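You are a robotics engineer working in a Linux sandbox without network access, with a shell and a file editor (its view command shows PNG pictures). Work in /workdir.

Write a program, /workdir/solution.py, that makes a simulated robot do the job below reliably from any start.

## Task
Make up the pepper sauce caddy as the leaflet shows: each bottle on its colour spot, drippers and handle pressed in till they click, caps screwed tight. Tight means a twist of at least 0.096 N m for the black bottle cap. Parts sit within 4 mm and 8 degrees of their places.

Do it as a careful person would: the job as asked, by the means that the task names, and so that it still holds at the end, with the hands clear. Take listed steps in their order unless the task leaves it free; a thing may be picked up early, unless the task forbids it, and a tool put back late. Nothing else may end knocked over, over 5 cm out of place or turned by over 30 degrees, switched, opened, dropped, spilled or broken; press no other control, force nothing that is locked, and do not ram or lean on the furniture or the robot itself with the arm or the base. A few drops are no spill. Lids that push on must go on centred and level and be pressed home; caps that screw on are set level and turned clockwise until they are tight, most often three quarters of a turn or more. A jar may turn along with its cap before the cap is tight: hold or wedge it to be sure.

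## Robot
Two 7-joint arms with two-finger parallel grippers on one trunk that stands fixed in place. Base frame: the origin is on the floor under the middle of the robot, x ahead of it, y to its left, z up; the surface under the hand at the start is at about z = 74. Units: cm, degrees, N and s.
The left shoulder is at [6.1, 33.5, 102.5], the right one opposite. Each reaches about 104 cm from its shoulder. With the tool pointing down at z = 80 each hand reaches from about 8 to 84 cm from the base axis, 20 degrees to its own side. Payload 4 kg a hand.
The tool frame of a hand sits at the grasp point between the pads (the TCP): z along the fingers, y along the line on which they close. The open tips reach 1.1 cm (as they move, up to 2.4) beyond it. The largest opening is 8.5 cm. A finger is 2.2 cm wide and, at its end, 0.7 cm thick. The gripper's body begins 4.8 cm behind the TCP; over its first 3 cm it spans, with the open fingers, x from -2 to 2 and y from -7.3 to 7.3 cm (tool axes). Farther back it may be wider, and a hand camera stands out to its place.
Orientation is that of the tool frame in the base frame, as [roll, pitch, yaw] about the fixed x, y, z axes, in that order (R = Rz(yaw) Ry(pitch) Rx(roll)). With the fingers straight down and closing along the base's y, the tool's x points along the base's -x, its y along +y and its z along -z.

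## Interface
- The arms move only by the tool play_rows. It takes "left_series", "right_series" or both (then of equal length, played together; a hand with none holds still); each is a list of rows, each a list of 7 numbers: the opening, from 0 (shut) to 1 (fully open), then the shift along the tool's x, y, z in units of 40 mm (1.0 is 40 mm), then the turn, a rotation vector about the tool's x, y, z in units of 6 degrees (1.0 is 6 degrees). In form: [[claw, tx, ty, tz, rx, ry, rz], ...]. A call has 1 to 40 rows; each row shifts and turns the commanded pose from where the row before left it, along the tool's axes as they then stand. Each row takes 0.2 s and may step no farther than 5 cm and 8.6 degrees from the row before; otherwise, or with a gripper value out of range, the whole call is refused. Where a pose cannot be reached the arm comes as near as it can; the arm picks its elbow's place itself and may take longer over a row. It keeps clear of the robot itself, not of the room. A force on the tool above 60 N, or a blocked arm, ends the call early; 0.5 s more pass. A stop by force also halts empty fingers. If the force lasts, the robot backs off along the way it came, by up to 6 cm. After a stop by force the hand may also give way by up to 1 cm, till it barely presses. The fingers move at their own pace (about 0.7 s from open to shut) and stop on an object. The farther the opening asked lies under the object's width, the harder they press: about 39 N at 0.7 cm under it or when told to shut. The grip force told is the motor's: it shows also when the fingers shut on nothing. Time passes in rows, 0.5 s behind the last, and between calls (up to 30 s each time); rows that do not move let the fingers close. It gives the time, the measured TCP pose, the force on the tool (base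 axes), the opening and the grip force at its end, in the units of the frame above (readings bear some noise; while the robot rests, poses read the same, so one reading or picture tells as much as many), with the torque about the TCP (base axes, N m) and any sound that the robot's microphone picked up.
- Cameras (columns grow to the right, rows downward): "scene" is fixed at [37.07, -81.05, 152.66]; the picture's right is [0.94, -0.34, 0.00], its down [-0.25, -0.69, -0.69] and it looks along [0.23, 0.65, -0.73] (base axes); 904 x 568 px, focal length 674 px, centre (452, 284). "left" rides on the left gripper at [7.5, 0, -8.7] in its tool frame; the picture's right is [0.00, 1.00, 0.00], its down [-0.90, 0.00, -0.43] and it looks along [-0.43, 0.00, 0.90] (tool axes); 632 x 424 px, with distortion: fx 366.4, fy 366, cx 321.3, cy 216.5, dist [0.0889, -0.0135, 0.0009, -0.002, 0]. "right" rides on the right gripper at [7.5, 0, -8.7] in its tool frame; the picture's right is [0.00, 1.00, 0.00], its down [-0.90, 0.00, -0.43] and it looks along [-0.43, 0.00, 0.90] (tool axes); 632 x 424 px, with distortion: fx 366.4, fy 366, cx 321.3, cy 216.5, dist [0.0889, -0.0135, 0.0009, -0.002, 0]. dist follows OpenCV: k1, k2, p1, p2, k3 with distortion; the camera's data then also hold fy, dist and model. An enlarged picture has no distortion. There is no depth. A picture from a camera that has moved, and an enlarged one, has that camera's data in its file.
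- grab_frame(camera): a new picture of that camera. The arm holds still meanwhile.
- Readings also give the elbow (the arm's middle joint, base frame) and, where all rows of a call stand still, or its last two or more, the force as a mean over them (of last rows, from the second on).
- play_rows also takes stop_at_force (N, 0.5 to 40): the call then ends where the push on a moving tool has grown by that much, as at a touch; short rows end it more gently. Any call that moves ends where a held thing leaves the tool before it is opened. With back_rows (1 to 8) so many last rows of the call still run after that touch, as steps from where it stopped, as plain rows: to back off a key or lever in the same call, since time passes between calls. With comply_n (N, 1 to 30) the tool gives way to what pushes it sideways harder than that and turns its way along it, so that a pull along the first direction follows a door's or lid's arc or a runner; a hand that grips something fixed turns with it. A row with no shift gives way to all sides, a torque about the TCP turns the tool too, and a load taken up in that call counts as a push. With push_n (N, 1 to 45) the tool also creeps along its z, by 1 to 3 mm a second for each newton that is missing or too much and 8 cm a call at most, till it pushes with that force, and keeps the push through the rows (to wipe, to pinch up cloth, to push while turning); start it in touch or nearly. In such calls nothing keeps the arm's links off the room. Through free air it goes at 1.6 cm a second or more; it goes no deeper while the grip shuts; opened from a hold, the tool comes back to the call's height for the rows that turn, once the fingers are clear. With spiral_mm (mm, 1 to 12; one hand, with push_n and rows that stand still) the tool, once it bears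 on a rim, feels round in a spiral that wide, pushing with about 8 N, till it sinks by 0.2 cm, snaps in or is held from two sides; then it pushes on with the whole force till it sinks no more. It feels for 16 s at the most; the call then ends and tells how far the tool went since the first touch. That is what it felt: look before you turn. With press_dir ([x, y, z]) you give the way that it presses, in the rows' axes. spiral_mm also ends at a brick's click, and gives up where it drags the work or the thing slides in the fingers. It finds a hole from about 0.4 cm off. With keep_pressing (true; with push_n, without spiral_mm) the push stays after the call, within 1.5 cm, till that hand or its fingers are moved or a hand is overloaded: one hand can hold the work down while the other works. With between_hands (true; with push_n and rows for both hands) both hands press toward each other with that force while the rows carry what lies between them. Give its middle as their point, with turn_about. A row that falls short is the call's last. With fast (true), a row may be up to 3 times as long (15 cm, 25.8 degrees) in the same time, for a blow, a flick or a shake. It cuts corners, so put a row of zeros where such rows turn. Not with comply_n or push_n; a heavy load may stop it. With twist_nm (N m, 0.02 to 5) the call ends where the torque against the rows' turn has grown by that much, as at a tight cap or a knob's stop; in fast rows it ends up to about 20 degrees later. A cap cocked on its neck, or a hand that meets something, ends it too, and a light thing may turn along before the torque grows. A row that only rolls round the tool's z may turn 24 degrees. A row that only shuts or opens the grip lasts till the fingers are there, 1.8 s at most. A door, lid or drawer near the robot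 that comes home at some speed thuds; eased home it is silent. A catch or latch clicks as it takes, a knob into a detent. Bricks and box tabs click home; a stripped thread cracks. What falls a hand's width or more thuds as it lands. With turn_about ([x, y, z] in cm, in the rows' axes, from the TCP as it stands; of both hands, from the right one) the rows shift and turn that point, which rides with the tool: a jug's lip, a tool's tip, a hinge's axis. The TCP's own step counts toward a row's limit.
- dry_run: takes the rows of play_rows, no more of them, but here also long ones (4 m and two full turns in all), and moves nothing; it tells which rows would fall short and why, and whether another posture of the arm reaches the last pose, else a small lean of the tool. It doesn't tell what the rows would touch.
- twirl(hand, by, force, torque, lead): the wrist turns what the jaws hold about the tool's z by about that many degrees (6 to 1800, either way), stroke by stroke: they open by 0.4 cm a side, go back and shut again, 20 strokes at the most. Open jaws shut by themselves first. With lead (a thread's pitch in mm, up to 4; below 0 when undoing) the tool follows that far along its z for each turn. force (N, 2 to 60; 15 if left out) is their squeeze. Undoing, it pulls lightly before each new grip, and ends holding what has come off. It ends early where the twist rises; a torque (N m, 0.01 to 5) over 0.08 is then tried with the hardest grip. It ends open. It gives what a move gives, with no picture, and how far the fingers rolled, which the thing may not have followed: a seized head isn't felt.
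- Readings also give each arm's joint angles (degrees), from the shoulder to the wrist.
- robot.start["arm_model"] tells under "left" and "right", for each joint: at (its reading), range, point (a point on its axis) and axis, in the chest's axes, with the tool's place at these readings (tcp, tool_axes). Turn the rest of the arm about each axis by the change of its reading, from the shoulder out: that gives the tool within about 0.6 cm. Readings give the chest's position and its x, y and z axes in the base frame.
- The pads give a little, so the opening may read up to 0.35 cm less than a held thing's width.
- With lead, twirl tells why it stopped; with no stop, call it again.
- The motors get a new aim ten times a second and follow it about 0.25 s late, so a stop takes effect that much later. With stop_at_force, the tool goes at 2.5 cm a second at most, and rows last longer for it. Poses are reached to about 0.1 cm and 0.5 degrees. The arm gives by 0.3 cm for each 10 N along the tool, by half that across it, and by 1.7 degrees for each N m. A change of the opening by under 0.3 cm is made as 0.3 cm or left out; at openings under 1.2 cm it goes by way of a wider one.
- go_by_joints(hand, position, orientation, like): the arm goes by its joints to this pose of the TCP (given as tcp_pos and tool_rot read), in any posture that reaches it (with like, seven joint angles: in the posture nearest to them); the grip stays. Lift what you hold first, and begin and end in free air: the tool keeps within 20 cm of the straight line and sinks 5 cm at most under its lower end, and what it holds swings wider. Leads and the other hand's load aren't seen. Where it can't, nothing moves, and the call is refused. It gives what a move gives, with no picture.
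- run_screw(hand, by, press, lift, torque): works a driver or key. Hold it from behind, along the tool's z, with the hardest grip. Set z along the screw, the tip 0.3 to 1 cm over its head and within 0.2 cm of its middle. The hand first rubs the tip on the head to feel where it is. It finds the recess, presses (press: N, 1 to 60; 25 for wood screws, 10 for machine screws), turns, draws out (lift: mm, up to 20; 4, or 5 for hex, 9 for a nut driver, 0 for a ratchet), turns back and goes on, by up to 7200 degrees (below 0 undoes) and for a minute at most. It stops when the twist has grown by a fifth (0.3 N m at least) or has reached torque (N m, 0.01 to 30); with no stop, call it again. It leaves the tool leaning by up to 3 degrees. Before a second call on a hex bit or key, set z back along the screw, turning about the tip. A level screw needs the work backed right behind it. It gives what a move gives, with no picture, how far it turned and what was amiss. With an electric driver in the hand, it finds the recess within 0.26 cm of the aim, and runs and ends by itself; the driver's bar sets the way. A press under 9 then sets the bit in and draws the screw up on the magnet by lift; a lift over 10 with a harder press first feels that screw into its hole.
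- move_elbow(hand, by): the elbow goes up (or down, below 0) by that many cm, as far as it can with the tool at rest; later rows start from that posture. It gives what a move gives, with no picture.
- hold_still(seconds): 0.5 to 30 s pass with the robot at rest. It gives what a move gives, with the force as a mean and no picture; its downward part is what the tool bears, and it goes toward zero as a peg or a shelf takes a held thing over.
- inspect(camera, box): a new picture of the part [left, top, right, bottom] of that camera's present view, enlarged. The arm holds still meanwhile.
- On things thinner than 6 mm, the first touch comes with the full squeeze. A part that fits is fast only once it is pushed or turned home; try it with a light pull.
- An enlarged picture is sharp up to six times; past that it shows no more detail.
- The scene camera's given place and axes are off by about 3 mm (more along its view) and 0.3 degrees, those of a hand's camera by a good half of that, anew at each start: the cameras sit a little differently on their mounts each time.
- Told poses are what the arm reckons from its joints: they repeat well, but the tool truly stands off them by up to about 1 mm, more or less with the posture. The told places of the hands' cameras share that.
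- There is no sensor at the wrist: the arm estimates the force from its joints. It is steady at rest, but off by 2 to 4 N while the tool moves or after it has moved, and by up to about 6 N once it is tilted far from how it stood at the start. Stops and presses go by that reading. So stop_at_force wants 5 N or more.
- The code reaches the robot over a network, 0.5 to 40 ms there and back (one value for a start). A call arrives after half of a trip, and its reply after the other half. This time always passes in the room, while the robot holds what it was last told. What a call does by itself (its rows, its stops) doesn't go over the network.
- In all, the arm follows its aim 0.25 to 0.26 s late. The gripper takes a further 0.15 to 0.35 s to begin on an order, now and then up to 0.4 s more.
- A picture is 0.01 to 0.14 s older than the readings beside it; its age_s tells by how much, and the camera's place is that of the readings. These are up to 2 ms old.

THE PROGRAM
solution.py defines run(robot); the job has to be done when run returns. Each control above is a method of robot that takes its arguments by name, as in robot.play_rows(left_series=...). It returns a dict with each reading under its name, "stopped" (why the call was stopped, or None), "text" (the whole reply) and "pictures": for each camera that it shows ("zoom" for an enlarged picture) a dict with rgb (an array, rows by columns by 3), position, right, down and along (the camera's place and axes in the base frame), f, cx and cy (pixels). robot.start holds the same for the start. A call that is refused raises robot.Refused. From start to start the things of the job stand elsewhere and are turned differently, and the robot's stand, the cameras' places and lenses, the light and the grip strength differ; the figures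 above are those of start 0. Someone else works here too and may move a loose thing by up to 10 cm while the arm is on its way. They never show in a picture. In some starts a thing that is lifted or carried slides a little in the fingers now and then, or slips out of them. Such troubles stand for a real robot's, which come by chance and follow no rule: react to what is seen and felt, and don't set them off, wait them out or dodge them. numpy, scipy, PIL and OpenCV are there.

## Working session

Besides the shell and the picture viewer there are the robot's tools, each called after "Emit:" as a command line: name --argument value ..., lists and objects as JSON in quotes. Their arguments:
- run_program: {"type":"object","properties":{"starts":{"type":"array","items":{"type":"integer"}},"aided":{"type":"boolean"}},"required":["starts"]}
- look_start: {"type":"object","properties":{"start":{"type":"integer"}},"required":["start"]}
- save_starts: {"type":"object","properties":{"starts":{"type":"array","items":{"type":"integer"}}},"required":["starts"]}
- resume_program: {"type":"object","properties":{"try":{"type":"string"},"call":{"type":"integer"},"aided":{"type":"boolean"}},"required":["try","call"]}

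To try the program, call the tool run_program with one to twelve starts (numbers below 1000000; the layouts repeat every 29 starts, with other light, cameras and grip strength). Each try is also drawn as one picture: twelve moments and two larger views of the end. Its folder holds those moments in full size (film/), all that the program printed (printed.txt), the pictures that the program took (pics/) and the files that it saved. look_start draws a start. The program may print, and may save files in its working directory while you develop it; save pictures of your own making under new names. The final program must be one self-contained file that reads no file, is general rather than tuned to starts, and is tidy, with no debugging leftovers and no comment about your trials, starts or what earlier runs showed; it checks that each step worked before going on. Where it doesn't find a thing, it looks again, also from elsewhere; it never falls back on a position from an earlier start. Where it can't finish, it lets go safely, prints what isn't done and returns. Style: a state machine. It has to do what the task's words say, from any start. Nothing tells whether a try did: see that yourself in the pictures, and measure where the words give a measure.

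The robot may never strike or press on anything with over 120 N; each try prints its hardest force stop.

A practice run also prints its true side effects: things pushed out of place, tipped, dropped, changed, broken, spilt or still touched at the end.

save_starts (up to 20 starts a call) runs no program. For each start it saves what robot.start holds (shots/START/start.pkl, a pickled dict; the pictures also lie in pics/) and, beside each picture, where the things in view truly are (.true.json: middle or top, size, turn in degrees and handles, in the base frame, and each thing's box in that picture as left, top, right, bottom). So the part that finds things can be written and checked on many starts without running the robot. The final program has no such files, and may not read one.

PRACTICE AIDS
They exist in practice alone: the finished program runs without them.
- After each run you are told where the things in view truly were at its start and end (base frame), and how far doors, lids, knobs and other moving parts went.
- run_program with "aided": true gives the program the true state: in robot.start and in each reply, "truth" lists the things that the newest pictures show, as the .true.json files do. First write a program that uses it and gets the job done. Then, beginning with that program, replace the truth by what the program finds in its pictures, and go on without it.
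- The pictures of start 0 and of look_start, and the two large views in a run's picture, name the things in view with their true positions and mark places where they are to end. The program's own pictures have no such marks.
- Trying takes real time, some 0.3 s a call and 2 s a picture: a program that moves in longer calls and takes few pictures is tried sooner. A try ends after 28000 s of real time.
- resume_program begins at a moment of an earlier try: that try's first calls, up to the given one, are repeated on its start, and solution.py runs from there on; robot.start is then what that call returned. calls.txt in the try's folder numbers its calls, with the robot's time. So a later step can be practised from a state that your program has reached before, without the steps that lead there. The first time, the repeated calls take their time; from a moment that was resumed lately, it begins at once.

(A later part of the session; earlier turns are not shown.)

Emit:
run_program --starts '[24,53,44,45,46,47,48,49,50,51,52,261]' --aided true

```text
start 24: the program ran to its end; ended at 270 s after 137 calls; force stops 0; side effects: none; picture: runs/030_start24/film.png
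truly, at the start (base frame, cm): gift caddy middle [65.5, -11.6, 76.6], turned 102.0 degrees; long pale divider middle [68.1, 17.9, 76.6], turned -82.0 degrees; short dark divider middle [72.6, 18.5, 76.6], turned -82.0 degrees; red sauce bottle middle [38.2, -2.8, 79.6], turned -123.0 degrees; yellow sauce bottle middle [52.0, 33.5, 79.6], turned 118.0 degrees; green sauce bottle middle [50.9, -19.2, 79.6], turned -169.0 degrees; brown sauce bottle middle [56.7, 6.0, 79.6], turned -119.0 degrees; white dripper middle [45.6, -3.7, 75.0], turned -125.0 degrees; black bottle cap middle [55.3, -56.7, 75.6], turned -170.0 degrees; white dripper middle [67.6, -40.7, 75.0], turned -145.0 degrees; black bottle cap middle [75.0, -50.1, 75.6], turned -90.0 degrees; white dripper middle [51.6, -1.0, 75.0], turned 134.0 degrees; black bottle cap middle [42.1, -27.6, 75.6], turned 153.0 degrees; white dripper middle [65.8, -27.8, 75.0], turned 44.0 degrees; black bottle cap middle [51.4, -26.7, 75.6], turned -70.0 degrees; caddy handle middle [77.0, 19.1, 82.3], turned -82.0 degrees
truly, at the end (base frame, cm): gift caddy middle [39.9, 9.9, 76.6], turned 150.0 degrees; long pale divider middle [39.9, 9.9, 77.0], turned -30.0 degrees; short dark divider middle [39.9, 9.9, 77.0], turned -120.0 degrees; red sauce bottle middle [38.2, -2.8, 79.6], turned -123.0 degrees; yellow sauce bottle middle [52.0, 33.5, 79.6], turned 118.0 degrees; green sauce bottle middle [50.9, -19.2, 79.6], turned -169.0 degrees; brown sauce bottle middle [56.7, 6.0, 79.6], turned -119.0 degrees; white dripper middle [45.6, -3.7, 75.0], turned -125.0 degrees; black bottle cap middle [55.3, -56.7, 75.6], turned -170.0 degrees; white dripper middle [67.6, -40.7, 75.0], turned -145.0 degrees; black bottle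 cap middle [75.0, -50.1, 75.6], turned -90.0 degrees; white dripper middle [51.6, -1.0, 75.0], turned 134.0 degrees; black bottle cap middle [42.1, -27.6, 75.6], turned 153.0 degrees; white dripper middle [65.8, -27.8, 75.0], turned 44.0 degrees; black bottle cap middle [51.4, -26.7, 75.6], turned -70.0 degrees; caddy handle middle [77.2, 19.2, 82.3], turned -81.0 degrees
Trouble: the long divider was dropped
Trouble: the short divider was dropped

start 53: the program ran to its end; ended at 213 s after 118 calls; force stops 0; side effects: none; picture: runs/030_start53/film.png
truly, at the start (base frame, cm): gift caddy middle [65.5, -11.6, 76.6], turned 102.0 degrees; long pale divider middle [68.1, 17.9, 76.6], turned -82.0 degrees; short dark divider middle [72.6, 18.5, 76.6], turned -82.0 degrees; red sauce bottle middle [38.2, -2.8, 79.6], turned -123.0 degrees; yellow sauce bottle middle [52.0, 33.5, 79.6], turned 118.0 degrees; green sauce bottle middle [50.9, -19.2, 79.6], turned -169.0 degrees; brown sauce bottle middle [56.7, 6.0, 79.6], turned -119.0 degrees; white dripper middle [45.6, -3.7, 75.0], turned -125.0 degrees; black bottle cap middle [55.3, -56.7, 75.6], turned -170.0 degrees; white dripper middle [67.6, -40.7, 75.0], turned -145.0 degrees; black bottle cap middle [75.0, -50.1, 75.6], turned -90.0 degrees; white dripper middle [51.6, -1.0, 75.0], turned 134.0 degrees; black bottle cap middle [42.1, -27.6, 75.6], turned 153.0 degrees; white dripper middle [65.8, -27.8, 75.0], turned 44.0 degrees; black bottle cap middle [51.4, -26.7, 75.6], turned -70.0 degrees; caddy handle middle [77.0, 19.1, 82.3], turned -82.0 degrees
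truly, at the end (base frame, cm): gift caddy middle [40.2, 10.1, 76.6], turned 150.0 degrees; long pale divider middle [40.2, 10.1, 77.0], turned -30.0 degrees; short dark divider middle [40.3, 10.0, 77.0], turned -120.0 degrees; red sauce bottle middle [38.2, -2.8, 79.6], turned -123.0 degrees; yellow sauce bottle middle [52.0, 33.5, 79.6], turned 118.0 degrees; green sauce bottle middle [50.9, -19.2, 79.6], turned -169.0 degrees; brown sauce bottle middle [56.7, 6.0, 79.6], turned -119.0 degrees; white dripper middle [45.6, -3.7, 75.0], turned -125.0 degrees; black bottle cap middle [55.3, -56.7, 75.6], turned -170.0 degrees; white dripper middle [67.6, -40.7, 75.0], turned -145.0 degrees; black bottle cap middle [75.0, -50.1, 75.6], turned -90.0 degrees; white dripper middle [51.6, -1.0, 75.0], turned 134.0 degrees; black bottle cap middle [42.1, -27.6, 75.6], turned 153.0 degrees; white dripper middle [65.8, -27.8, 75.0], turned 44.0 degrees; black bottle cap middle [51.4, -26.7, 75.6], turned -70.0 degrees; caddy handle middle [76.9, 19.1, 82.3], turned -82.0 degrees
Trouble: the short divider was dropped

start 44: the program ran to its end; ended at 277 s after 145 calls; force stops 0; side effects: none; picture: runs/030_start44/film.png
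truly, at the start (base frame, cm): gift caddy middle [59.3, -3.5, 76.6], turned 75.0 degrees; long pale divider middle [74.2, 23.5, 76.6], turned -115.0 degrees; short dark divider middle [78.2, 21.6, 76.6], turned -115.0 degrees; red sauce bottle middle [54.8, 33.4, 79.6], turned 167.0 degrees; yellow sauce bottle middle [45.6, 32.0, 79.6], turned 45.0 degrees; green sauce bottle middle [73.4, -11.3, 79.6], turned 101.0 degrees; brown sauce bottle middle [44.2, -0.5, 79.6], turned 50.0 degrees; white dripper middle [72.0, -29.6, 75.0], turned -85.0 degrees; black bottle cap middle [46.7, -15.5, 75.6], turned 97.0 degrees; white dripper middle [47.5, -23.0, 75.0], turned 102.0 degrees; black bottle cap middle [66.7, -21.6, 75.6], turned -160.0 degrees; white dripper middle [65.9, -29.5, 75.0], turned 92.0 degrees; black bottle cap middle [71.2, -34.1, 75.6], turned 105.0 degrees; white dripper middle [34.6, -15.0, 75.0], turned -139.0 degrees; black bottle cap middle [51.5, -38.4, 75.6], turned 97.0 degrees; caddy handle middle [82.3, 19.7, 82.3], turned -115.0 degrees
truly, at the end (base frame, cm): gift caddy middle [56.0, 0.2, 76.6], turned -90.0 degrees; long pale divider middle [56.0, 0.1, 77.0], turned -90.0 degrees; short dark divider middle [56.0, 0.1, 77.0], turned 0.0 degrees; red sauce bottle middle [54.8, 33.4, 79.6], turned 167.0 degrees; yellow sauce bottle middle [45.6, 32.0, 79.6], turned 45.0 degrees; green sauce bottle middle [73.4, -11.3, 79.6], turned 101.0 degrees; brown sauce bottle middle [44.2, -0.5, 79.6], turned 50.0 degrees; white dripper middle [72.0, -29.6, 75.0], turned -85.0 degrees; black bottle cap middle [46.7, -15.5, 75.6], turned 97.0 degrees; white dripper middle [47.5, -23.0, 75.0], turned 102.0 degrees; black bottle cap middle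 [66.7, -21.6, 75.6], turned -160.0 degrees; white dripper middle [65.9, -29.5, 75.0], turned 92.0 degrees; black bottle cap middle [71.2, -34.1, 75.6], turned 105.0 degrees; white dripper middle [34.6, -15.0, 75.0], turned -139.0 degrees; black bottle cap middle [51.5, -38.4, 75.6], turned 97.0 degrees; caddy handle middle [82.3, 19.7, 82.3], turned -115.0 degrees
Trouble: the long divider was dropped
Trouble: the short divider was dropped

start 45: the program ran to its end; ended at 653 s after 268 calls; force stops 0; side effects: none; picture: runs/030_start45/film.png
truly, at the start (base frame, cm): gift caddy middle [42.8, 18.0, 76.6], turned -68.0 degrees; long pale divider middle [60.5, 40.1, 76.6], turned -94.0 degrees; short dark divider middle [65.0, 39.8, 76.6], turned -94.0 degrees; red sauce bottle middle [44.5, 53.3, 79.6], turned 62.0 degrees; yellow sauce bottle middle [83.1, 34.7, 79.6], turned 172.0 degrees; green sauce bottle middle [46.7, 39.4, 79.6], turned 38.0 degrees; brown sauce bottle middle [57.9, 12.7, 79.6], turned 12.0 degrees; white dripper middle [48.9, -13.6, 75.0], turned 39.0 degrees; black bottle cap middle [39.7, 2.0, 75.6], turned 113.0 degrees; white dripper middle [67.6, -5.6, 75.0], turned 175.0 degrees; black bottle cap middle [57.7, 2.2, 75.6], turned 158.0 degrees; white dripper middle [62.9, 0.8, 75.0], turned -143.0 degrees; black bottle cap middle [57.6, -3.3, 75.6], turned -117.0 degrees; white dripper middle [30.1, 4.1, 75.0], turned 90.0 degrees; black bottle cap middle [49.5, -32.3, 75.6], turned 135.0 degrees; caddy handle middle [69.5, 39.5, 82.3], turned -94.0 degrees
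truly, at the end (base frame, cm): gift caddy middle [40.0, 14.0, 76.6], turned -150.0 degrees; long pale divider middle [40.0, 14.0, 77.0], turned 30.0 degrees; short dark divider middle [40.1, 13.9, 77.0], turned -60.0 degrees; red sauce bottle middle [44.5, 53.3, 79.6], turned 62.0 degrees; yellow sauce bottle middle [83.1, 34.7, 79.6], turned 172.0 degrees; green sauce bottle middle [46.7, 39.4, 79.6], turned 38.0 degrees; brown sauce bottle middle [57.9, 12.7, 79.6], turned 12.0 degrees; white dripper middle [48.9, -13.6, 75.0], turned 39.0 degrees; black bottle cap middle [39.7, 2.0, 75.6], turned 113.0 degrees; white dripper middle [67.6, -5.6, 75.0], turned 175.0 degrees; black bottle cap middle [57.7, 2.2, 75.6], turned 158.0 degrees; white dripper middle [62.9, 0.8, 75.0], turned -143.0 degrees; black bottle cap middle [57.6, -3.3, 75.6], turned -117.0 degrees; white dripper middle [30.1, 4.1, 75.0], turned 90.0 degrees; black bottle cap middle [49.5, -32.3, 75.6], turned 135.0 degrees; caddy handle middle [65.3, 38.7, 82.3], turned -90.0 degrees
Trouble: the short divider was dropped
Trouble: the short divider is not where it was

start 46: the program ran to its end; ended at 491 s after 234 calls; force stops 0; side effects: none; picture: runs/030_start46/film.png
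truly, at the start (base frame, cm): gift caddy middle [50.0, 15.0, 76.6], turned 137.0 degrees; long pale divider middle [64.4, 42.1, 76.6], turned -101.0 degrees; short dark divider middle [68.9, 41.2, 76.6], turned -101.0 degrees; red sauce bottle middle [73.0, 11.9, 79.6], turned -50.0 degrees; yellow sauce bottle middle [54.8, 41.3, 79.6], turned 28.0 degrees; green sauce bottle middle [54.7, 31.7, 79.6], turned -158.0 degrees; brown sauce bottle middle [49.5, 57.7, 79.6], turned 104.0 degrees; white dripper middle [63.5, 2.6, 75.0], turned -116.0 degrees; black bottle cap middle [36.9, -16.5, 75.6], turned -75.0 degrees; white dripper middle [72.2, -5.0, 75.0], turned 137.0 degrees; black bottle cap middle [38.3, -1.9, 75.6], turned -176.0 degrees; white dripper middle [46.9, -31.5, 75.0], turned 157.0 degrees; black bottle cap middle [52.3, -15.0, 75.6], turned -14.0 degrees; white dripper middle [69.1, -11.5, 75.0], turned 175.0 degrees; black bottle cap middle [46.7, -15.1, 75.6], turned -48.0 degrees; caddy handle middle [73.3, 40.4, 82.3], turned -101.0 degrees
truly, at the end (base frame, cm): gift caddy middle [46.1, 6.0, 76.6], turned 120.0 degrees; long pale divider middle [46.1, 6.0, 77.0], turned -60.0 degrees; short dark divider middle [46.1, 6.0, 77.0], turned -150.0 degrees; red sauce bottle middle [73.0, 11.9, 79.6], turned -50.0 degrees; yellow sauce bottle middle [54.8, 41.3, 79.6], turned 28.0 degrees; green sauce bottle middle [54.7, 31.7, 79.6], turned -158.0 degrees; brown sauce bottle middle [49.5, 57.7, 79.6], turned 104.0 degrees; white dripper middle [63.5, 2.6, 75.0], turned -116.0 degrees; black bottle cap middle [36.9, -16.5, 75.6], turned -75.0 degrees; white dripper middle [72.2, -5.0, 75.0], turned 137.0 degrees; black bottle cap middle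 [38.3, -1.9, 75.6], turned -176.0 degrees; white dripper middle [46.9, -31.5, 75.0], turned 157.0 degrees; black bottle cap middle [52.3, -15.0, 75.6], turned -14.0 degrees; white dripper middle [69.1, -11.5, 75.0], turned 175.0 degrees; black bottle cap middle [46.7, -15.1, 75.6], turned -48.0 degrees; caddy handle middle [73.4, 40.4, 82.3], turned -101.0 degrees
Trouble: no cap in sight
Trouble: the long divider was dropped
Trouble: the short divider was dropped

start 47: the program ran to its end; ended at 858 s after 326 calls; force stops 0; side effects: none; picture: runs/030_start47/film.png
truly, at the start (base frame, cm): gift caddy middle [59.1, 7.6, 76.6], turned -94.0 degrees; long pale divider middle [62.3, 35.0, 76.6], turned -96.0 degrees; short dark divider middle [66.7, 34.5, 76.6], turned -96.0 degrees; red sauce bottle middle [70.1, 17.1, 79.6], turned -68.0 degrees; yellow sauce bottle middle [77.8, 45.1, 79.6], turned -168.0 degrees; green sauce bottle middle [39.4, 9.9, 79.6], turned -8.0 degrees; brown sauce bottle middle [45.4, 57.3, 79.6], turned 116.0 degrees; white dripper middle [58.1, 21.3, 75.0], turned 42.0 degrees; black bottle cap middle [48.5, 6.1, 75.6], turned -62.0 degrees; white dripper middle [69.7, -14.0, 75.0], turned -118.0 degrees; black bottle cap middle [68.8, -23.4, 75.6], turned 154.0 degrees; white dripper middle [43.1, -1.5, 75.0], turned -121.0 degrees; black bottle cap middle [67.5, -31.5, 75.6], turned 78.0 degrees; white dripper middle [34.7, -1.5, 75.0], turned 75.0 degrees; black bottle cap middle [74.2, 5.4, 75.6], turned -51.0 degrees; caddy handle middle [71.2, 34.0, 82.3], turned -96.0 degrees
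truly, at the end (base frame, cm): gift caddy middle [40.1, -12.2, 76.6], turned 180.0 degrees; long pale divider middle [40.1, -12.2, 77.0], turned 180.0 degrees; short dark divider middle [33.6, 44.0, 75.9], turned -118.0 degrees; red sauce bottle middle [70.1, 17.1, 79.6], turned -68.0 degrees; yellow sauce bottle middle [77.8, 45.1, 79.6], turned -168.0 degrees; green sauce bottle middle [39.4, 9.9, 79.6], turned -8.0 degrees; brown sauce bottle middle [45.4, 57.3, 79.6], turned 116.0 degrees; white dripper middle [58.1, 21.3, 75.0], turned 42.0 degrees; black bottle cap middle [48.5, 6.1, 75.6], turned -62.0 degrees; white dripper middle [69.7, -14.0, 75.0], turned -118.0 degrees; black bottle cap middle [68.8, -23.4, 75.6], turned 154.0 degrees; white dripper middle [43.1, -1.5, 75.0], turned -121.0 degrees; black bottle cap middle [67.5, -31.5, 75.6], turned 78.0 degrees; white dripper middle [34.7, -1.5, 75.0], turned 75.0 degrees; black bottle cap middle [74.2, 5.4, 75.6], turned -51.0 degrees; caddy handle middle [41.0, 43.7, 82.3], turned -118.0 degrees
Trouble: the long divider was dropped
Trouble: the short divider was dropped
Trouble: the rack is not where it was
Trouble: the way is out of the left arm's reach
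Trouble: the short divider is not where it was
Trouble: the fingers closed to 3.6 cm on the short divider
Trouble: the fingers closed to 3.7 cm on the short divider
Trouble: no clear grip on the short divider
Not done: short divider

start 48: the program ran to its end; ended at 628 s after 275 calls; force stops 0; side effects: none; picture: runs/030_start48/film.png
truly, at the start (base frame, cm): gift caddy middle [66.0, -8.0, 76.6], turned 84.0 degrees; long pale divider middle [63.4, 16.5, 76.6], turned -122.0 degrees; short dark divider middle [67.3, 14.1, 76.6], turned -122.0 degrees; red sauce bottle middle [43.7, -11.1, 79.6], turned -116.0 degrees; yellow sauce bottle middle [51.6, 34.9, 79.6], turned 132.0 degrees; green sauce bottle middle [83.3, 22.4, 79.6], turned 114.0 degrees; brown sauce bottle middle [43.9, 13.0, 79.6], turned -4.0 degrees; white dripper middle [50.0, -17.6, 75.0], turned -10.0 degrees; black bottle cap middle [78.2, -23.2, 75.6], turned 114.0 degrees; white dripper middle [47.7, -24.4, 75.0], turned -175.0 degrees; black bottle cap middle [68.0, -21.7, 75.6], turned 98.0 degrees; white dripper middle [73.4, -21.7, 75.0], turned -29.0 degrees; black bottle cap middle [77.6, -34.7, 75.6], turned 39.0 degrees; white dripper middle [70.8, -55.9, 75.0], turned -154.0 degrees; black bottle cap middle [62.4, -23.9, 75.6], turned -138.0 degrees; caddy handle middle [71.1, 11.8, 82.3], turned -122.0 degrees
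truly, at the end (base frame, cm): gift caddy middle [52.0, 0.2, 76.6], turned 120.0 degrees; long pale divider middle [52.0, 0.2, 77.0], turned 120.0 degrees; short dark divider middle [51.9, 0.2, 77.0], turned 30.0 degrees; red sauce bottle middle [43.7, -11.1, 79.6], turned -116.0 degrees; yellow sauce bottle middle [51.6, 34.9, 79.6], turned 132.0 degrees; green sauce bottle middle [83.3, 22.4, 79.6], turned 114.0 degrees; brown sauce bottle middle [43.9, 13.0, 79.6], turned -4.0 degrees; white dripper middle [50.0, -17.6, 75.0], turned -10.0 degrees; black bottle cap middle [78.2, -23.2, 75.6], turned 114.0 degrees; white dripper middle [47.7, -24.4, 75.0], turned -175.0 degrees; black bottle cap middle [68.0, -21.7, 75.6], turned 98.0 degrees; white dripper middle [73.4, -21.7, 75.0], turned -29.0 degrees; black bottle cap middle [77.6, -34.7, 75.6], turned 39.0 degrees; white dripper middle [70.8, -55.9, 75.0], turned -154.0 degrees; black bottle cap middle [62.4, -23.9, 75.6], turned -138.0 degrees; caddy handle middle [70.9, 11.8, 82.3], turned -121.0 degrees
Trouble: the long divider was dropped
Trouble: the short divider was dropped

start 49: the program ran to its end; ended at 280 s after 143 calls; force stops 0; side effects: none; picture: runs/030_start49/film.png
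truly, at the start (base frame, cm): gift caddy middle [72.3, -6.9, 76.6], turned -70.0 degrees; long pale divider middle [65.5, 20.8, 76.6], turned -90.0 degrees; short dark divider middle [70.0, 20.8, 76.6], turned -90.0 degrees; red sauce bottle middle [87.7, 7.0, 79.6], turned 3.0 degrees; yellow sauce bottle middle [48.0, 7.0, 79.6], turned -109.0 degrees; green sauce bottle middle [43.7, 17.1, 79.6], turned -108.0 degrees; brown sauce bottle middle [58.6, -3.6, 79.6], turned -123.0 degrees; white dripper middle [41.2, -24.2, 75.0], turned -27.0 degrees; black bottle cap middle [72.5, -35.6, 75.6], turned -73.0 degrees; white dripper middle [58.8, -27.3, 75.0], turned -36.0 degrees; black bottle cap middle [56.0, -41.0, 75.6], turned 122.0 degrees; white dripper middle [49.3, -41.0, 75.0], turned 46.0 degrees; black bottle cap middle [55.5, -16.3, 75.6], turned 148.0 degrees; white dripper middle [45.2, -9.7, 75.0], turned -94.0 degrees; black bottle cap middle [50.8, -35.8, 75.6], turned -176.0 degrees; caddy handle middle [74.5, 20.9, 82.3], turned -90.0 degrees
truly, at the end (base frame, cm): gift caddy middle [36.0, 3.9, 76.6], turned -60.0 degrees; long pale divider middle [36.0, 3.8, 77.0], turned -60.0 degrees; short dark divider middle [35.9, 3.8, 77.0], turned -150.0 degrees; red sauce bottle middle [87.7, 7.0, 79.6], turned 3.0 degrees; yellow sauce bottle middle [48.0, 7.0, 79.6], turned -109.0 degrees; green sauce bottle middle [43.7, 17.1, 79.6], turned -108.0 degrees; brown sauce bottle middle [58.6, -3.6, 79.6], turned -123.0 degrees; white dripper middle [41.2, -24.2, 75.0], turned -27.0 degrees; black bottle cap middle [72.5, -35.6, 75.6], turned -73.0 degrees; white dripper middle [58.8, -27.3, 75.0], turned -36.0 degrees; black bottle cap middle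 [56.0, -41.0, 75.6], turned 122.0 degrees; white dripper middle [49.3, -41.0, 75.0], turned 46.0 degrees; black bottle cap middle [55.5, -16.3, 75.6], turned 148.0 degrees; white dripper middle [45.2, -9.7, 75.0], turned -94.0 degrees; black bottle cap middle [50.8, -35.8, 75.6], turned -176.0 degrees; caddy handle middle [74.5, 20.8, 82.3], turned -90.0 degrees
Trouble: the short divider was dropped
Trouble: the short divider is not where it was

start 50: the program ran to its end; ended at 217 s after 111 calls; force stops 0; side effects: none; picture: runs/030_start50/film.png
truly, at the start (base frame, cm): gift caddy middle [48.9, 21.7, 76.6], turned 127.0 degrees; long pale divider middle [62.5, 27.0, 76.6], turned -90.0 degrees; short dark divider middle [67.0, 27.0, 76.6], turned -90.0 degrees; red sauce bottle middle [84.9, 21.0, 79.6], turned 43.0 degrees; yellow sauce bottle middle [51.6, 37.7, 79.6], turned -113.0 degrees; green sauce bottle middle [65.7, 9.1, 79.6], turned -178.0 degrees; brown sauce bottle middle [46.0, 48.6, 79.6], turned 123.0 degrees; white dripper middle [53.3, -14.6, 75.0], turned -92.0 degrees; black bottle cap middle [56.6, -7.8, 75.6], turned 74.0 degrees; white dripper middle [44.3, -35.2, 75.0], turned 139.0 degrees; black bottle cap middle [71.3, 3.4, 75.6], turned 155.0 degrees; white dripper middle [47.1, -1.3, 75.0], turned 174.0 degrees; black bottle cap middle [54.1, -35.6, 75.6], turned 106.0 degrees; white dripper middle [40.0, -21.4, 75.0], turned 1.0 degrees; black bottle cap middle [67.7, -27.7, 75.6], turned -59.0 degrees; caddy handle middle [71.5, 27.0, 82.3], turned -90.0 degrees
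truly, at the end (base frame, cm): gift caddy middle [42.0, 10.1, 76.6], turned 60.0 degrees; long pale divider middle [42.0, 10.1, 77.0], turned -120.0 degrees; short dark divider middle [41.9, 10.1, 77.0], turned -30.0 degrees; red sauce bottle middle [84.9, 21.0, 79.6], turned 43.0 degrees; yellow sauce bottle middle [51.6, 37.7, 79.6], turned -113.0 degrees; green sauce bottle middle [65.7, 9.1, 79.6], turned -178.0 degrees; brown sauce bottle middle [46.0, 48.6, 79.6], turned 123.0 degrees; white dripper middle [53.3, -14.6, 75.0], turned -92.0 degrees; black bottle cap middle [56.6, -7.8, 75.6], turned 74.0 degrees; white dripper middle [44.3, -35.2, 75.0], turned 139.0 degrees; black bottle cap middle [71.3, 3.4, 75.6], turned 155.0 degrees; white dripper middle [47.1, -1.3, 75.0], turned 174.0 degrees; black bottle cap middle [54.1, -35.6, 75.6], turned 106.0 degrees; white dripper middle [40.0, -21.4, 75.0], turned 1.0 degrees; black bottle cap middle [67.7, -27.7, 75.6], turned -59.0 degrees; caddy handle middle [71.5, 27.0, 82.3], turned -90.0 degrees
Trouble: the short divider was dropped

start 51: the program ran to its end; ended at 1280 s after 422 calls; force stops 0; side effects: none; picture: runs/030_start51/film.png
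truly, at the start (base frame, cm): gift caddy middle [47.1, -5.3, 76.6], turned 7.0 degrees; long pale divider middle [62.5, 27.6, 76.6], turned -92.0 degrees; short dark divider middle [67.0, 27.5, 76.6], turned -92.0 degrees; red sauce bottle middle [54.5, 29.2, 79.6], turned 108.0 degrees; yellow sauce bottle middle [53.5, 38.4, 79.6], turned -34.0 degrees; green sauce bottle middle [63.5, 13.0, 79.6], turned -2.0 degrees; brown sauce bottle middle [32.6, 9.0, 79.6], turned -122.0 degrees; white dripper middle [71.3, 11.8, 75.0], turned -11.0 degrees; black bottle cap middle [41.4, 5.1, 75.6], turned 178.0 degrees; white dripper middle [34.9, -10.0, 75.0], turned 164.0 degrees; black bottle cap middle [42.1, -30.5, 75.6], turned 128.0 degrees; white dripper middle [65.1, -12.7, 75.0], turned 33.0 degrees; black bottle cap middle [51.3, -25.6, 75.6], turned 101.0 degrees; white dripper middle [68.7, 2.0, 75.0], turned 12.0 degrees; black bottle cap middle [59.6, -40.5, 75.6], turned 122.0 degrees; caddy handle middle [71.5, 27.3, 82.3], turned -92.0 degrees
truly, at the end (base frame, cm): gift caddy middle [47.1, -5.3, 76.6], turned 7.0 degrees; long pale divider middle [60.0, 19.7, 76.0], turned -88.0 degrees; short dark divider middle [62.7, 23.6, 76.6], turned -88.0 degrees; red sauce bottle middle [54.1, 29.1, 79.6], turned 102.0 degrees; green sauce bottle middle [63.3, 11.9, 79.6], turned 6.0 degrees; brown sauce bottle middle [32.6, 9.0, 79.6], turned -122.0 degrees; white dripper middle [71.3, 11.8, 75.0], turned -11.0 degrees; black bottle cap middle [41.4, 5.1, 75.6], turned 178.0 degrees; white dripper middle [34.9, -10.0, 75.0], turned 164.0 degrees; black bottle cap middle [42.1, -30.5, 75.6], turned 128.0 degrees; white dripper middle [65.1, -12.7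, 75.0], turned 33.0 degrees; black bottle cap middle [51.3, -25.6, 75.6], turned 101.0 degrees; white dripper middle [68.7, 2.0, 75.0], turned 12.0 degrees; black bottle cap middle [59.6, -40.5, 75.6], turned 122.0 degrees; caddy handle middle [67.2, 23.7, 82.3], turned -88.0 degrees
Trouble: no brown bottle in sight
Trouble: no brown bottle in sight
Trouble: the long divider was dropped
Trouble: the rack is not where it was
Trouble: no clear grip on the long divider
Not done: long divider
Not done: short divider

start 52: the program ran to its end; ended at 310 s after 148 calls; force stops 0; side effects: none; picture: runs/030_start52/film.png
truly, at the start (base frame, cm): gift caddy middle [69.0, -17.7, 76.6], turned 174.0 degrees; long pale divider middle [60.9, 18.1, 76.6], turned -93.0 degrees; short dark divider middle [65.4, 17.9, 76.6], turned -93.0 degrees; red sauce bottle middle [72.7, -5.4, 79.6], turned -159.0 degrees; yellow sauce bottle middle [56.6, 0.7, 79.6], turned -70.0 degrees; green sauce bottle middle [80.5, 16.5, 79.6], turned 138.0 degrees; brown sauce bottle middle [48.7, 7.1, 79.6], turned -74.0 degrees; white dripper middle [72.3, -29.3, 75.0], turned -115.0 degrees; black bottle cap middle [50.5, -32.9, 75.6], turned -164.0 degrees; white dripper middle [51.2, -48.6, 75.0], turned -70.0 degrees; black bottle cap middle [43.1, -12.3, 75.6], turned -8.0 degrees; white dripper middle [55.7, -11.5, 75.0], turned -169.0 degrees; black bottle cap middle [36.7, -41.4, 75.6], turned 147.0 degrees; white dripper middle [43.5, -38.0, 75.0], turned 30.0 degrees; black bottle cap middle [37.0, -35.5, 75.6], turned -150.0 degrees; caddy handle middle [69.9, 17.7, 82.3], turned -93.0 degrees
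truly, at the end (base frame, cm): gift caddy middle [38.0, -1.9, 76.6], turned -151.0 degrees; long pale divider middle [37.9, -2.0, 77.0], turned -151.0 degrees; short dark divider middle [38.0, -1.9, 77.0], turned -60.0 degrees; red sauce bottle middle [72.7, -5.4, 79.6], turned -159.0 degrees; yellow sauce bottle middle [56.6, 0.7, 79.6], turned -70.0 degrees; green sauce bottle middle [80.5, 16.5, 79.6], turned 138.0 degrees; brown sauce bottle middle [48.7, 7.1, 79.6], turned -74.0 degrees; white dripper middle [72.3, -29.3, 75.0], turned -115.0 degrees; black bottle cap middle [50.5, -32.9, 75.6], turned -164.0 degrees; white dripper middle [51.2, -48.6, 75.0], turned -70.0 degrees; black bottle cap middle [43.1, -12.3, 75.6], turned -8.0 degrees; white dripper middle [55.7, -11.5, 75.0], turned -169.0 degrees; black bottle cap middle [36.7, -41.4, 75.6], turned 147.0 degrees; white dripper middle [43.5, -38.0, 75.0], turned 30.0 degrees; black bottle cap middle [37.0, -35.5, 75.6], turned -150.0 degrees; caddy handle middle [70.0, 17.6, 82.3], turned -93.0 degrees
Trouble: the long divider was dropped
Trouble: the short divider was dropped

start 261: the program ran to its end; ended at 214 s after 113 calls; force stops 0; side effects: none; picture: runs/030_start261/film.png
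truly, at the start (base frame, cm): gift caddy middle [51.1, -21.5, 76.6], turned -168.0 degrees; long pale divider middle [73.3, 18.0, 76.6], turned -86.0 degrees; short dark divider middle [77.8, 18.3, 76.6], turned -86.0 degrees; red sauce bottle middle [52.6, 28.5, 79.6], turned -19.0 degrees; yellow sauce bottle middle [60.7, 28.6, 79.6], turned 17.0 degrees; green sauce bottle middle [58.2, 16.8, 79.6], turned -74.0 degrees; brown sauce bottle middle [63.6, -2.3, 79.6], turned 6.0 degrees; white dripper middle [79.2, -44.6, 75.0], turned 40.0 degrees; black bottle cap middle [74.2, -26.8, 75.6], turned 90.0 degrees; white dripper middle [65.8, -20.3, 75.0], turned -119.0 degrees; black bottle cap middle [58.2, -40.7, 75.6], turned 31.0 degrees; white dripper middle [76.8, -21.2, 75.0], turned -129.0 degrees; black bottle cap middle [58.8, -47.2, 75.6], turned -39.0 degrees; white dripper middle [59.1, -35.4, 75.0], turned -75.0 degrees; black bottle cap middle [71.0, -12.3, 75.6], turned 70.0 degrees; caddy handle middle [82.3, 18.6, 82.3], turned -86.0 degrees
truly, at the end (base frame, cm): gift caddy middle [41.9, -9.9, 76.6], turned 180.0 degrees; long pale divider middle [41.9, -9.9, 77.0], turned 180.0 degrees; short dark divider middle [41.9, -9.9, 77.0], turned 90.0 degrees; red sauce bottle middle [52.6, 28.5, 79.6], turned -19.0 degrees; yellow sauce bottle middle [60.7, 28.6, 79.6], turned 17.0 degrees; green sauce bottle middle [58.2, 16.8, 79.6], turned -74.0 degrees; brown sauce bottle middle [63.6, -2.3, 79.6], turned 6.0 degrees; white dripper middle [79.2, -44.6, 75.0], turned 40.0 degrees; black bottle cap middle [74.2, -26.8, 75.6], turned 90.0 degrees; white dripper middle [65.8, -20.3, 75.0], turned -119.0 degrees; black bottle cap middle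 [58.2, -40.7, 75.6], turned 31.0 degrees; white dripper middle [76.8, -21.2, 75.0], turned -129.0 degrees; black bottle cap middle [58.8, -47.2, 75.6], turned -39.0 degrees; white dripper middle [59.1, -35.4, 75.0], turned -75.0 degrees; black bottle cap middle [71.0, -12.3, 75.6], turned 70.0 degrees; caddy handle middle [82.5, 18.6, 82.3], turned -86.0 degrees
Trouble: the short divider was dropped
```

```bash
cd /workdir; for s in 24 53 44 45 46 47 48 49 50 51 52 261; do echo == $s; grep -h "FORCED\|search\|plan\|TROUBLE\|END" runs/030_start$s/log.txt | sed -n '/FORCED/,$p' | cut -c1-175 | sed 's/divider/div/g; s/search found/f/' | head -24; done
```

```text
== 24
[55 106s] FORCED DROP take 2 of 6 at [68.2  18.18 75.56]
[55 106s] TROUBLE the long div was dropped 
[69 133s] f long div at [68.22 17.81 76.6 ] up [0. 0. 1.] true long pale d[-0.02 -0.01 -0.  ] tilt0
[69 133s] plan == long div: left lean 10 at [68.22 17.81]
[88 177s] plan == short div: left lean 0 at [72.65 18.58]
[97 192s] FORCED DROP take 8 of 12 at [72.81 18.67 76.82]
[97 192s] TROUBLE the short div was dropped 
[111 212s] f short div at [72.14 18.74 76.98] up [-0.03  0.41  0.91] true short dar d[-0.24 -0.24  0.12] tilt22
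[111 212s] plan == short div: left lean 24 at [73.03 18.93]
[137 270s] END real 649 left 0
== 53
[78 136s] FORCED DROP take 5 of 12 at [72.58 18.54 75.68]
[78 136s] TROUBLE the short div was dropped 
[92 158s] f short div at [71.68 18.42 77.34] up [ 0.   -0.38  0.93] true short dar d[ 0.12 -0.12 -0.14] tilt23
[92 158s] plan == short div: left lean 24 at [72.5  18.53]
[118 213s] END real 508 left 0
== 44
[52 97s] FORCED DROP take 5 of 6 at [74.01 23.41 77.39]
[52 97s] TROUBLE the long div was dropped 
[67 124s] f long div at [74.01 23.56 76.6 ] up [0. 0. 1.] true long pale d[ 0.19 -0.06 -0.  ] tilt0
[67 124s] plan == long div: left lean 10 at [74.01 23.56]
[91 172s] plan == short div: left lean 0 at [78.03 21.54]
[99 188s] FORCED DROP take 9 of 12 at [78.36 21.69 77.25]
[99 188s] TROUBLE the short div was dropped 
[113 213s] f short div at [77.99 21.45 76.6 ] up [0. 0. 1.] true short dar d[ 0.11 -0.05 -0.  ] tilt0
[113 213s] plan == short div: left lean 0 at [77.99 21.45]
[145 277s] END real 701 left 0
== 45
[78 140s] FORCED DROP carry 1 of 28 at [65.23 39.87 83.84]
[78 140s] TROUBLE the short div was dropped 
[92 165s] f short div at [66.46 38.27 76.51] up [-0.05 -0.99  0.14] true short dar d[-0.06 -0.07 -0.01] tilt79
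[92 165s] plan == short div: left lean 82 at [64.4  38.97]
[112 235s] f rack at [59.09 40.09 75.2 ] up [0. 0. 1.] true short dar d[-0.89 -1.29  0.8 ] tilt90; found short div at [58.14 38.88 76.06] up [-0.   -1.    0.03]
[112 235s] plan == short div: left lean 88 at [55.94 39.01]
[132 310s] f rack at [59.88 39.08 75.2 ] up [0. 0. 1.] true short dar d[-1.38 -5.58  0.7 ] tilt57; found short div at [58.57 33.51 75.94] up [-0.01 -0.86  0.51]
[132 310s] plan == short div: left lean 60 at [56.67 33.55]
[171 424s] f rack at [59.95 38.84 75.2 ] up [0. 0. 1.] true div r d[ 0.05 -0.04  0.  ] tilt0; found short div at [59.68 30.78 75.82] up [-0.25 -0.97 -0.03] 
[171 424s] plan == set down: left lean 15 at [57.49 30.98] -> [36.  -6.8 74.4] up [ 0. -1.  0.] lean 0
[174 459s] TROUBLE the short div is not where it was 
[189 488s] f short div at [59.44 22.18 74.47] up [-0.   -1.   -0.02] true short dar d[-0.04 -0.08 -0.07] tilt90
[189 488s] plan == set down: left lean 1 at [57.24 22.19] -> [36.  -6.8 74.4] up [ 0. -1.  0.] lean 0
[206 541s] plan == set down: left lean 45 at [36.  -6.8] -> [37.9  -7.09 79.34] up [1. 0. 0.] lean 45
[221 570s] plan == set down: right lean 45 at [37.9  -7.09] -> [60. 21. 74.] up [0. 0. 1.] lean 45
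[241 612s] plan == short div: right lean 20 at [60. 21.]
[268 653s] END real 1459 left 0
== 46
[85 161s] FORCED DROP carry 2 of 23 at [64.41 42.   85.24]
[85 161s] TROUBLE the long div was dropped 
[99 190s] f long div at [62.42 42.7  75.46] up [-0.   -0.87 -0.5 ] true long pale d[-0.02 -0.    0.04] tilt120
[99 190s] plan == long div: left lean 60 at [64.29 42.34]
[118 255s] f rack at [68.84 41.28 75.2 ] up [0. 0. 1.] true short dar d[0.06 0.02 1.4 ] tilt0; found yellow bottle at [54.8  41.29 79.6 ] up [0. 0. 1.] true yellow 
[118 255s] plan == set down: left lean 30 at [61.18 50.48] -> [62.2 21.  79.9] up [1. 0. 0.] lean 60
[135 315s] plan == set down: right lean 45 at [62.2 21. ] -> [60. 18. 74.] up [0. 0. 1.] lean 45
[157 353s] plan == long div: left lean 0 at [60. 18.]
[185 394s] plan == short div: left lean 10 at [68.84 41.28]
[193 410s] FORCED DROP take 10 of 12 at [69.04 41.28 77.96]
[193 410s] TROUBLE the short div was dropped 
[207 434s] f short div at [68.81 41.12 76.6 ] up [0. 0. 1.] true short dar d[-0.01 -0.22 -0.  ] tilt0
[207 434s] plan == short div: left lean 0 at [68.81 41.12]
[234 491s] END real 1196 left 0
== 47
[55 98s] FORCED DROP carry 2 of 25 at [62.1  35.04 86.26]
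[55 98s] TROUBLE the long div was dropped 
[69 128s] f long div at [62.17 34.95 76.6 ] up [0. 0. 1.] true long pale d[ 0.03 -0.15 -0.  ] tilt0
[69 128s] plan == long div: left lean 10 at [62.17 34.95]
[89 175s] plan == short div: left lean 10 at [66.65 34.56]
[99 191s] FORCED DROP carry 1 of 32 at [66.93 34.52 83.83]
[99 191s] TROUBLE the short div was dropped 
[113 223s] f short div at [65.68 31.65 76.09] up [ 0. -1.  0.] true short dar d[ 0.02 -0.15 -0.09] tilt90
[113 223s] plan == short div: left lean 90 at [67.88 31.56]
[132 296s] f rack at [59.35 33.66 75.2 ] up [0. 0. 1.] true short dar d[-2.35 -2.56  0.7 ] tilt123; found short div at [56.94 31.18 75.96] up [ 0.   -0.84 -0.55
[132 296s] plan == short div: left lean 57 at [58.66 30.51]
[151 362s] f rack at [52.3 36.4 75.2] up [0. 0. 1.] true short dar d[-2.4 -2.5  0.7] tilt123; found short div at [49.83 34.02 76.01] up [-0.   -0.84 -0.54] true
[151 362s] plan == short div: left lean 58 at [51.53 33.3 ]
[188 464s] f rack at [43.62 39.28 75.2 ] up [0. 0. 1.] true short dar d[-2.92 -1.78  0.7 ] tilt123; found short div at [40.64 37.51 75.91] up [ 0.01 -0.82 -0.57
[188 464s] plan == short div: left lean 56 at [42.1  36.44]
[207 534s] f rack at [37.77 44.97 75.2 ] up [0. 0. 1.] true short dar d[-2.87 -1.77  0.7 ] tilt123; found short div at [34.8  43.28 75.99] up [ 0.01 -0.84 -0.55
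[207 534s] plan == short div: left lean 57 at [36.26 42.15]
[226 599s] TROUBLE the rack is not where it was 
[239 618s] f short div at [29.21 49.   75.97] up [ 0.02 -0.94 -0.34] true short dar d[-0.01  0.1  -0.07] tilt123
[239 618s] plan == set down: left lean 47 at [30.86 47.76] -> [58.91 10.9  79.34] up [1. 0. 0.] lean 45
[240 618s] TROUBLE the way is out of the left arm's reach 
[270 695s] TROUBLE the short div is not where it was 
[283 741s] f short div at [29.03 48.88 75.7 ] up [-0.07 -0.89 -0.45] true short dar d[0.17 0.22 0.2 ] tilt123
[283 741s] plan == set down: left lean 54 at [30.65 47.76] -> [58.91 10.9  79.34] up [1. 0. 0.] lean 45
== 48
[49 95s] FORCED DROP take 2 of 6 at [63.53 16.5  75.64]
[49 95s] TROUBLE the long div was dropped 
[63 125s] f long div at [63.48 16.62 76.6 ] up [0. 0. 1.] true long pale d[ 0.02 -0.12 -0.  ] tilt0
[63 125s] plan == long div: left lean 0 at [63.48 16.62]
[106 190s] plan == short div: left lean 10 at [67.28 14.2 ]
[114 206s] FORCED DROP take 11 of 12 at [67.41 14.12 78.47]
[114 206s] TROUBLE the short div was dropped 
[128 234s] f short div at [65.32 14.73 75.86] up [ 0. -1. -0.] true short dar d[-0.02 -0.03  0.14] tilt90
[128 234s] plan == short div: left lean 90 at [67.18 13.56]
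[148 310s] f rack at [67.  14.3 75.2] up [0. 0. 1.] true short dar d[-5.5  2.1  1. ] tilt157; found short div at [61.58 16.45 76.21] up [-0.    0.38 -0.92] true
[148 310s] plan == short div: left lean 25 at [62.3  16.01]
[167 379s] f rack at [67.05 14.29 75.2 ] up [0. 0. 1.] true short dar d[-5.85  2.31  0.5 ] tilt128; found short div at [61.26 16.61 75.68] up [ 0.   -0.79 -0.61
[167 379s] plan == short div: left lean 53 at [62.75 15.7 ]
[205 481s] f rack at [67.04 14.33 75.2 ] up [0. 0. 1.] true caddy han d[ 3.86 -2.53  7.1 ] tilt0; found short div at [56.19 21.03 74.48] up [-0.   -1.    0.04] 
[205 481s] plan == set down: left lean 45 at [58.07 19.88] -> [56.2  24.   79.34] up [1. 0. 0.] lean 45
[221 538s] plan == set down: right lean 45 at [56.2 24. ] -> [51. 24. 74.] up [0. 0. 1.] lean 45
[239 574s] plan == short div: right lean 0 at [51. 24.]
[275 628s] END real 1457 left 0
== 49
[90 156s] FORCED DROP take 12 of 12 at [70.33 20.69 78.31]
[90 156s] TROUBLE the short div was dropped 
[104 184s] TROUBLE the short div is not where it was 
[117 223s] f short div at [70.05 21.1  76.6 ] up [0. 0. 1.] true short dar d[ 0.25  0.7  -0.  ] tilt10
[117 223s] plan == short div: left lean 10 at [70.05 21.1 ]
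[143 280s] END real 673 left 0
== 50
[75 133s] FORCED DROP take 9 of 12 at [67.09 26.99 77.34]
[75 133s] TROUBLE the short div was dropped 
[89 164s] f short div at [66.95 27.19 76.6 ] up [0. 0. 1.] true short dar d[-0.05  0.11 -0.  ] tilt0
[89 164s] plan == short div: left lean 0 at [66.95 27.19]
[111 217s] END real 533 left 0
== 51
[95 195s] FORCED DROP carry 2 of 20 at [62.36 27.54 86.14]
[95 195s] TROUBLE the long div was dropped 
[109 220s] f long div at [64.09 27.61 75.93] up [-0.   -1.    0.02] true long pale d[ 0.21 -0.01  0.07] tilt90
[109 220s] plan == long div: left lean 89 at [61.89 27.67]
[128 289s] f rack at [63.02 24.06 75.2 ] up [0. 0. 1.] true short dar d[0.18 0.04 1.4 ] tilt0; found red bottle at [54.38 29.17 79.6 ] up [0. 0. 1.] true red sauce 
[128 289s] plan == long div: left lean 89 at [58.13 22.7 ]
[148 358s] f rack at [62.92 23.94 75.2 ] up [0. 0. 1.] true short dar d[ 0.18 -0.04  1.4 ] tilt0; found long div at [60.21 21.64 76.04] up [-0. -1.  0.] true lo
[148 358s] plan == long div: left lean 90 at [58.02 21.55]
[189 473s] f rack at [62.84 23.95 75.2 ] up [0. 0. 1.] true short dar d[ 0.26 -0.05  1.4 ] tilt0; found green bottle at [63.21 12.4  79.6 ] up [0. 0. 1.] true green
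[189 473s] plan == long div: left lean 89 at [58.01 21.43]
[209 547s] f rack at [62.83 23.87 75.2 ] up [0. 0. 1.] true short dar d[0.17 0.03 1.4 ] tilt0; found long div at [60.13 21.18 76.  ] up [-0.01 -1.    0.01] true
[209 547s] plan == long div: left lean 90 at [57.94 21.08]
[229 620s] f rack at [62.83 23.87 75.2 ] up [0. 0. 1.] true short dar d[0.17 0.03 1.4 ] tilt0; found green bottle at [63.25 12.3  79.6 ] up [0. 0. 1.] true green sa
[229 620s] plan == long div: left lean 89 at [57.99 20.91]
[250 695s] TROUBLE the rack is not where it was 
[279 757s] f long div at [60.18 20.75 76.04] up [-0.   -1.    0.02] true long pale d[ 0.12  0.05 -0.04] tilt90
[279 757s] plan == long div: left lean 89 at [57.98 20.67]
[300 832s] f rack at [62.73 23.82 75.2 ] up [0. 0. 1.] true short dar d[ 0.27 -0.02  1.4 ] tilt0; found green bottle at [63.24 12.26 79.6 ] up [0. 0. 1.] true green
[300 832s] plan == long div: left lean 89 at [57.93 20.42]
[320 906s] f rack at [62.75 23.77 75.2 ] up [0. 0. 1.] true short dar d[0.15 0.03 1.4 ] tilt0; found green bottle at [63.24 12.22 79.6 ] up [0. 0. 1.] true green sa
[320 906s] plan == long div: left lean 89 at [57.92 20.14]
[341 980s] f rack at [62.7  23.76 75.2 ] up [0. 0. 1.] true short dar d[0.2  0.04 1.4 ] tilt0; found green bottle at [63.24 12.21 79.6 ] up [0. 0. 1.] true green sa
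[341 980s] plan == long div: left lean 89 at [57.93 19.99]
[380 1098s] f rack at [62.6  23.67 75.2 ] up [0. 0. 1.] true short dar d[0.2  0.03 1.4 ] tilt0; found green bottle at [63.18 12.09 79.6 ] up [0. 0. 1.] true green s
== 52
[57 117s] FORCED DROP take 3 of 6 at [60.84 18.03 76.16]
[57 117s] TROUBLE the long div was dropped 
[71 139s] f long div at [60.86 18.08 76.6 ] up [0. 0. 1.] true long pale d[-0.06  0.12 -0.  ] tilt0
[71 139s] plan == long div: left lean 0 at [60.86 18.08]
[95 193s] plan == short div: right lean 10 at [65.35 17.81]
[106 218s] FORCED DROP take 6 of 12 at [65.55 17.97 75.92]
[106 218s] TROUBLE the short div was dropped 
[123 247s] f short div at [65.36 17.87 76.6 ] up [0. 0. 1.] true short dar d[ 0.14  0.03 -0.  ] tilt0
[123 247s] plan == short div: left lean 10 at [65.36 17.87]
[148 310s] END real 716 left 0
== 261
[73 127s] FORCED DROP take 12 of 12 at [77.94 18.2  78.37]
[73 127s] TROUBLE the short div was dropped 
[87 151s] f short div at [77.76 18.75 76.6 ] up [0. 0. 1.] true short dar d[-0.06 -0.05 -0.  ] tilt0
[87 151s] plan == short div: left lean 0 at [77.76 18.75]
[113 214s] END real 512 left 0
```

```bash
cd /workdir; ls; wc -l src/*.py; md5sum tmp/final_v1.py solution.py
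```

```text
build.py
exp
lg.sh
mont.py
pics
pm.py
runs
shots
sm.py
solution.py
src
src_021
src_022
src_025
src_028
start0
stats.py
tmp
    98 src/a_geom.py
   239 src/b_fit.py
   194 src/c_shapes.py
   250 src/d_arm.py
   159 src/e_kinds.py
   126 src/f_find.py
   192 src/f_lost.py
   303 src/g_plan.py
   701 src/h_job.py
  2262 total
f005fec76c01b7ba63a8af9f4b74ce22  tmp/final_v1.py
fe786661de355159f47e2449b19d7046  solution.py
```

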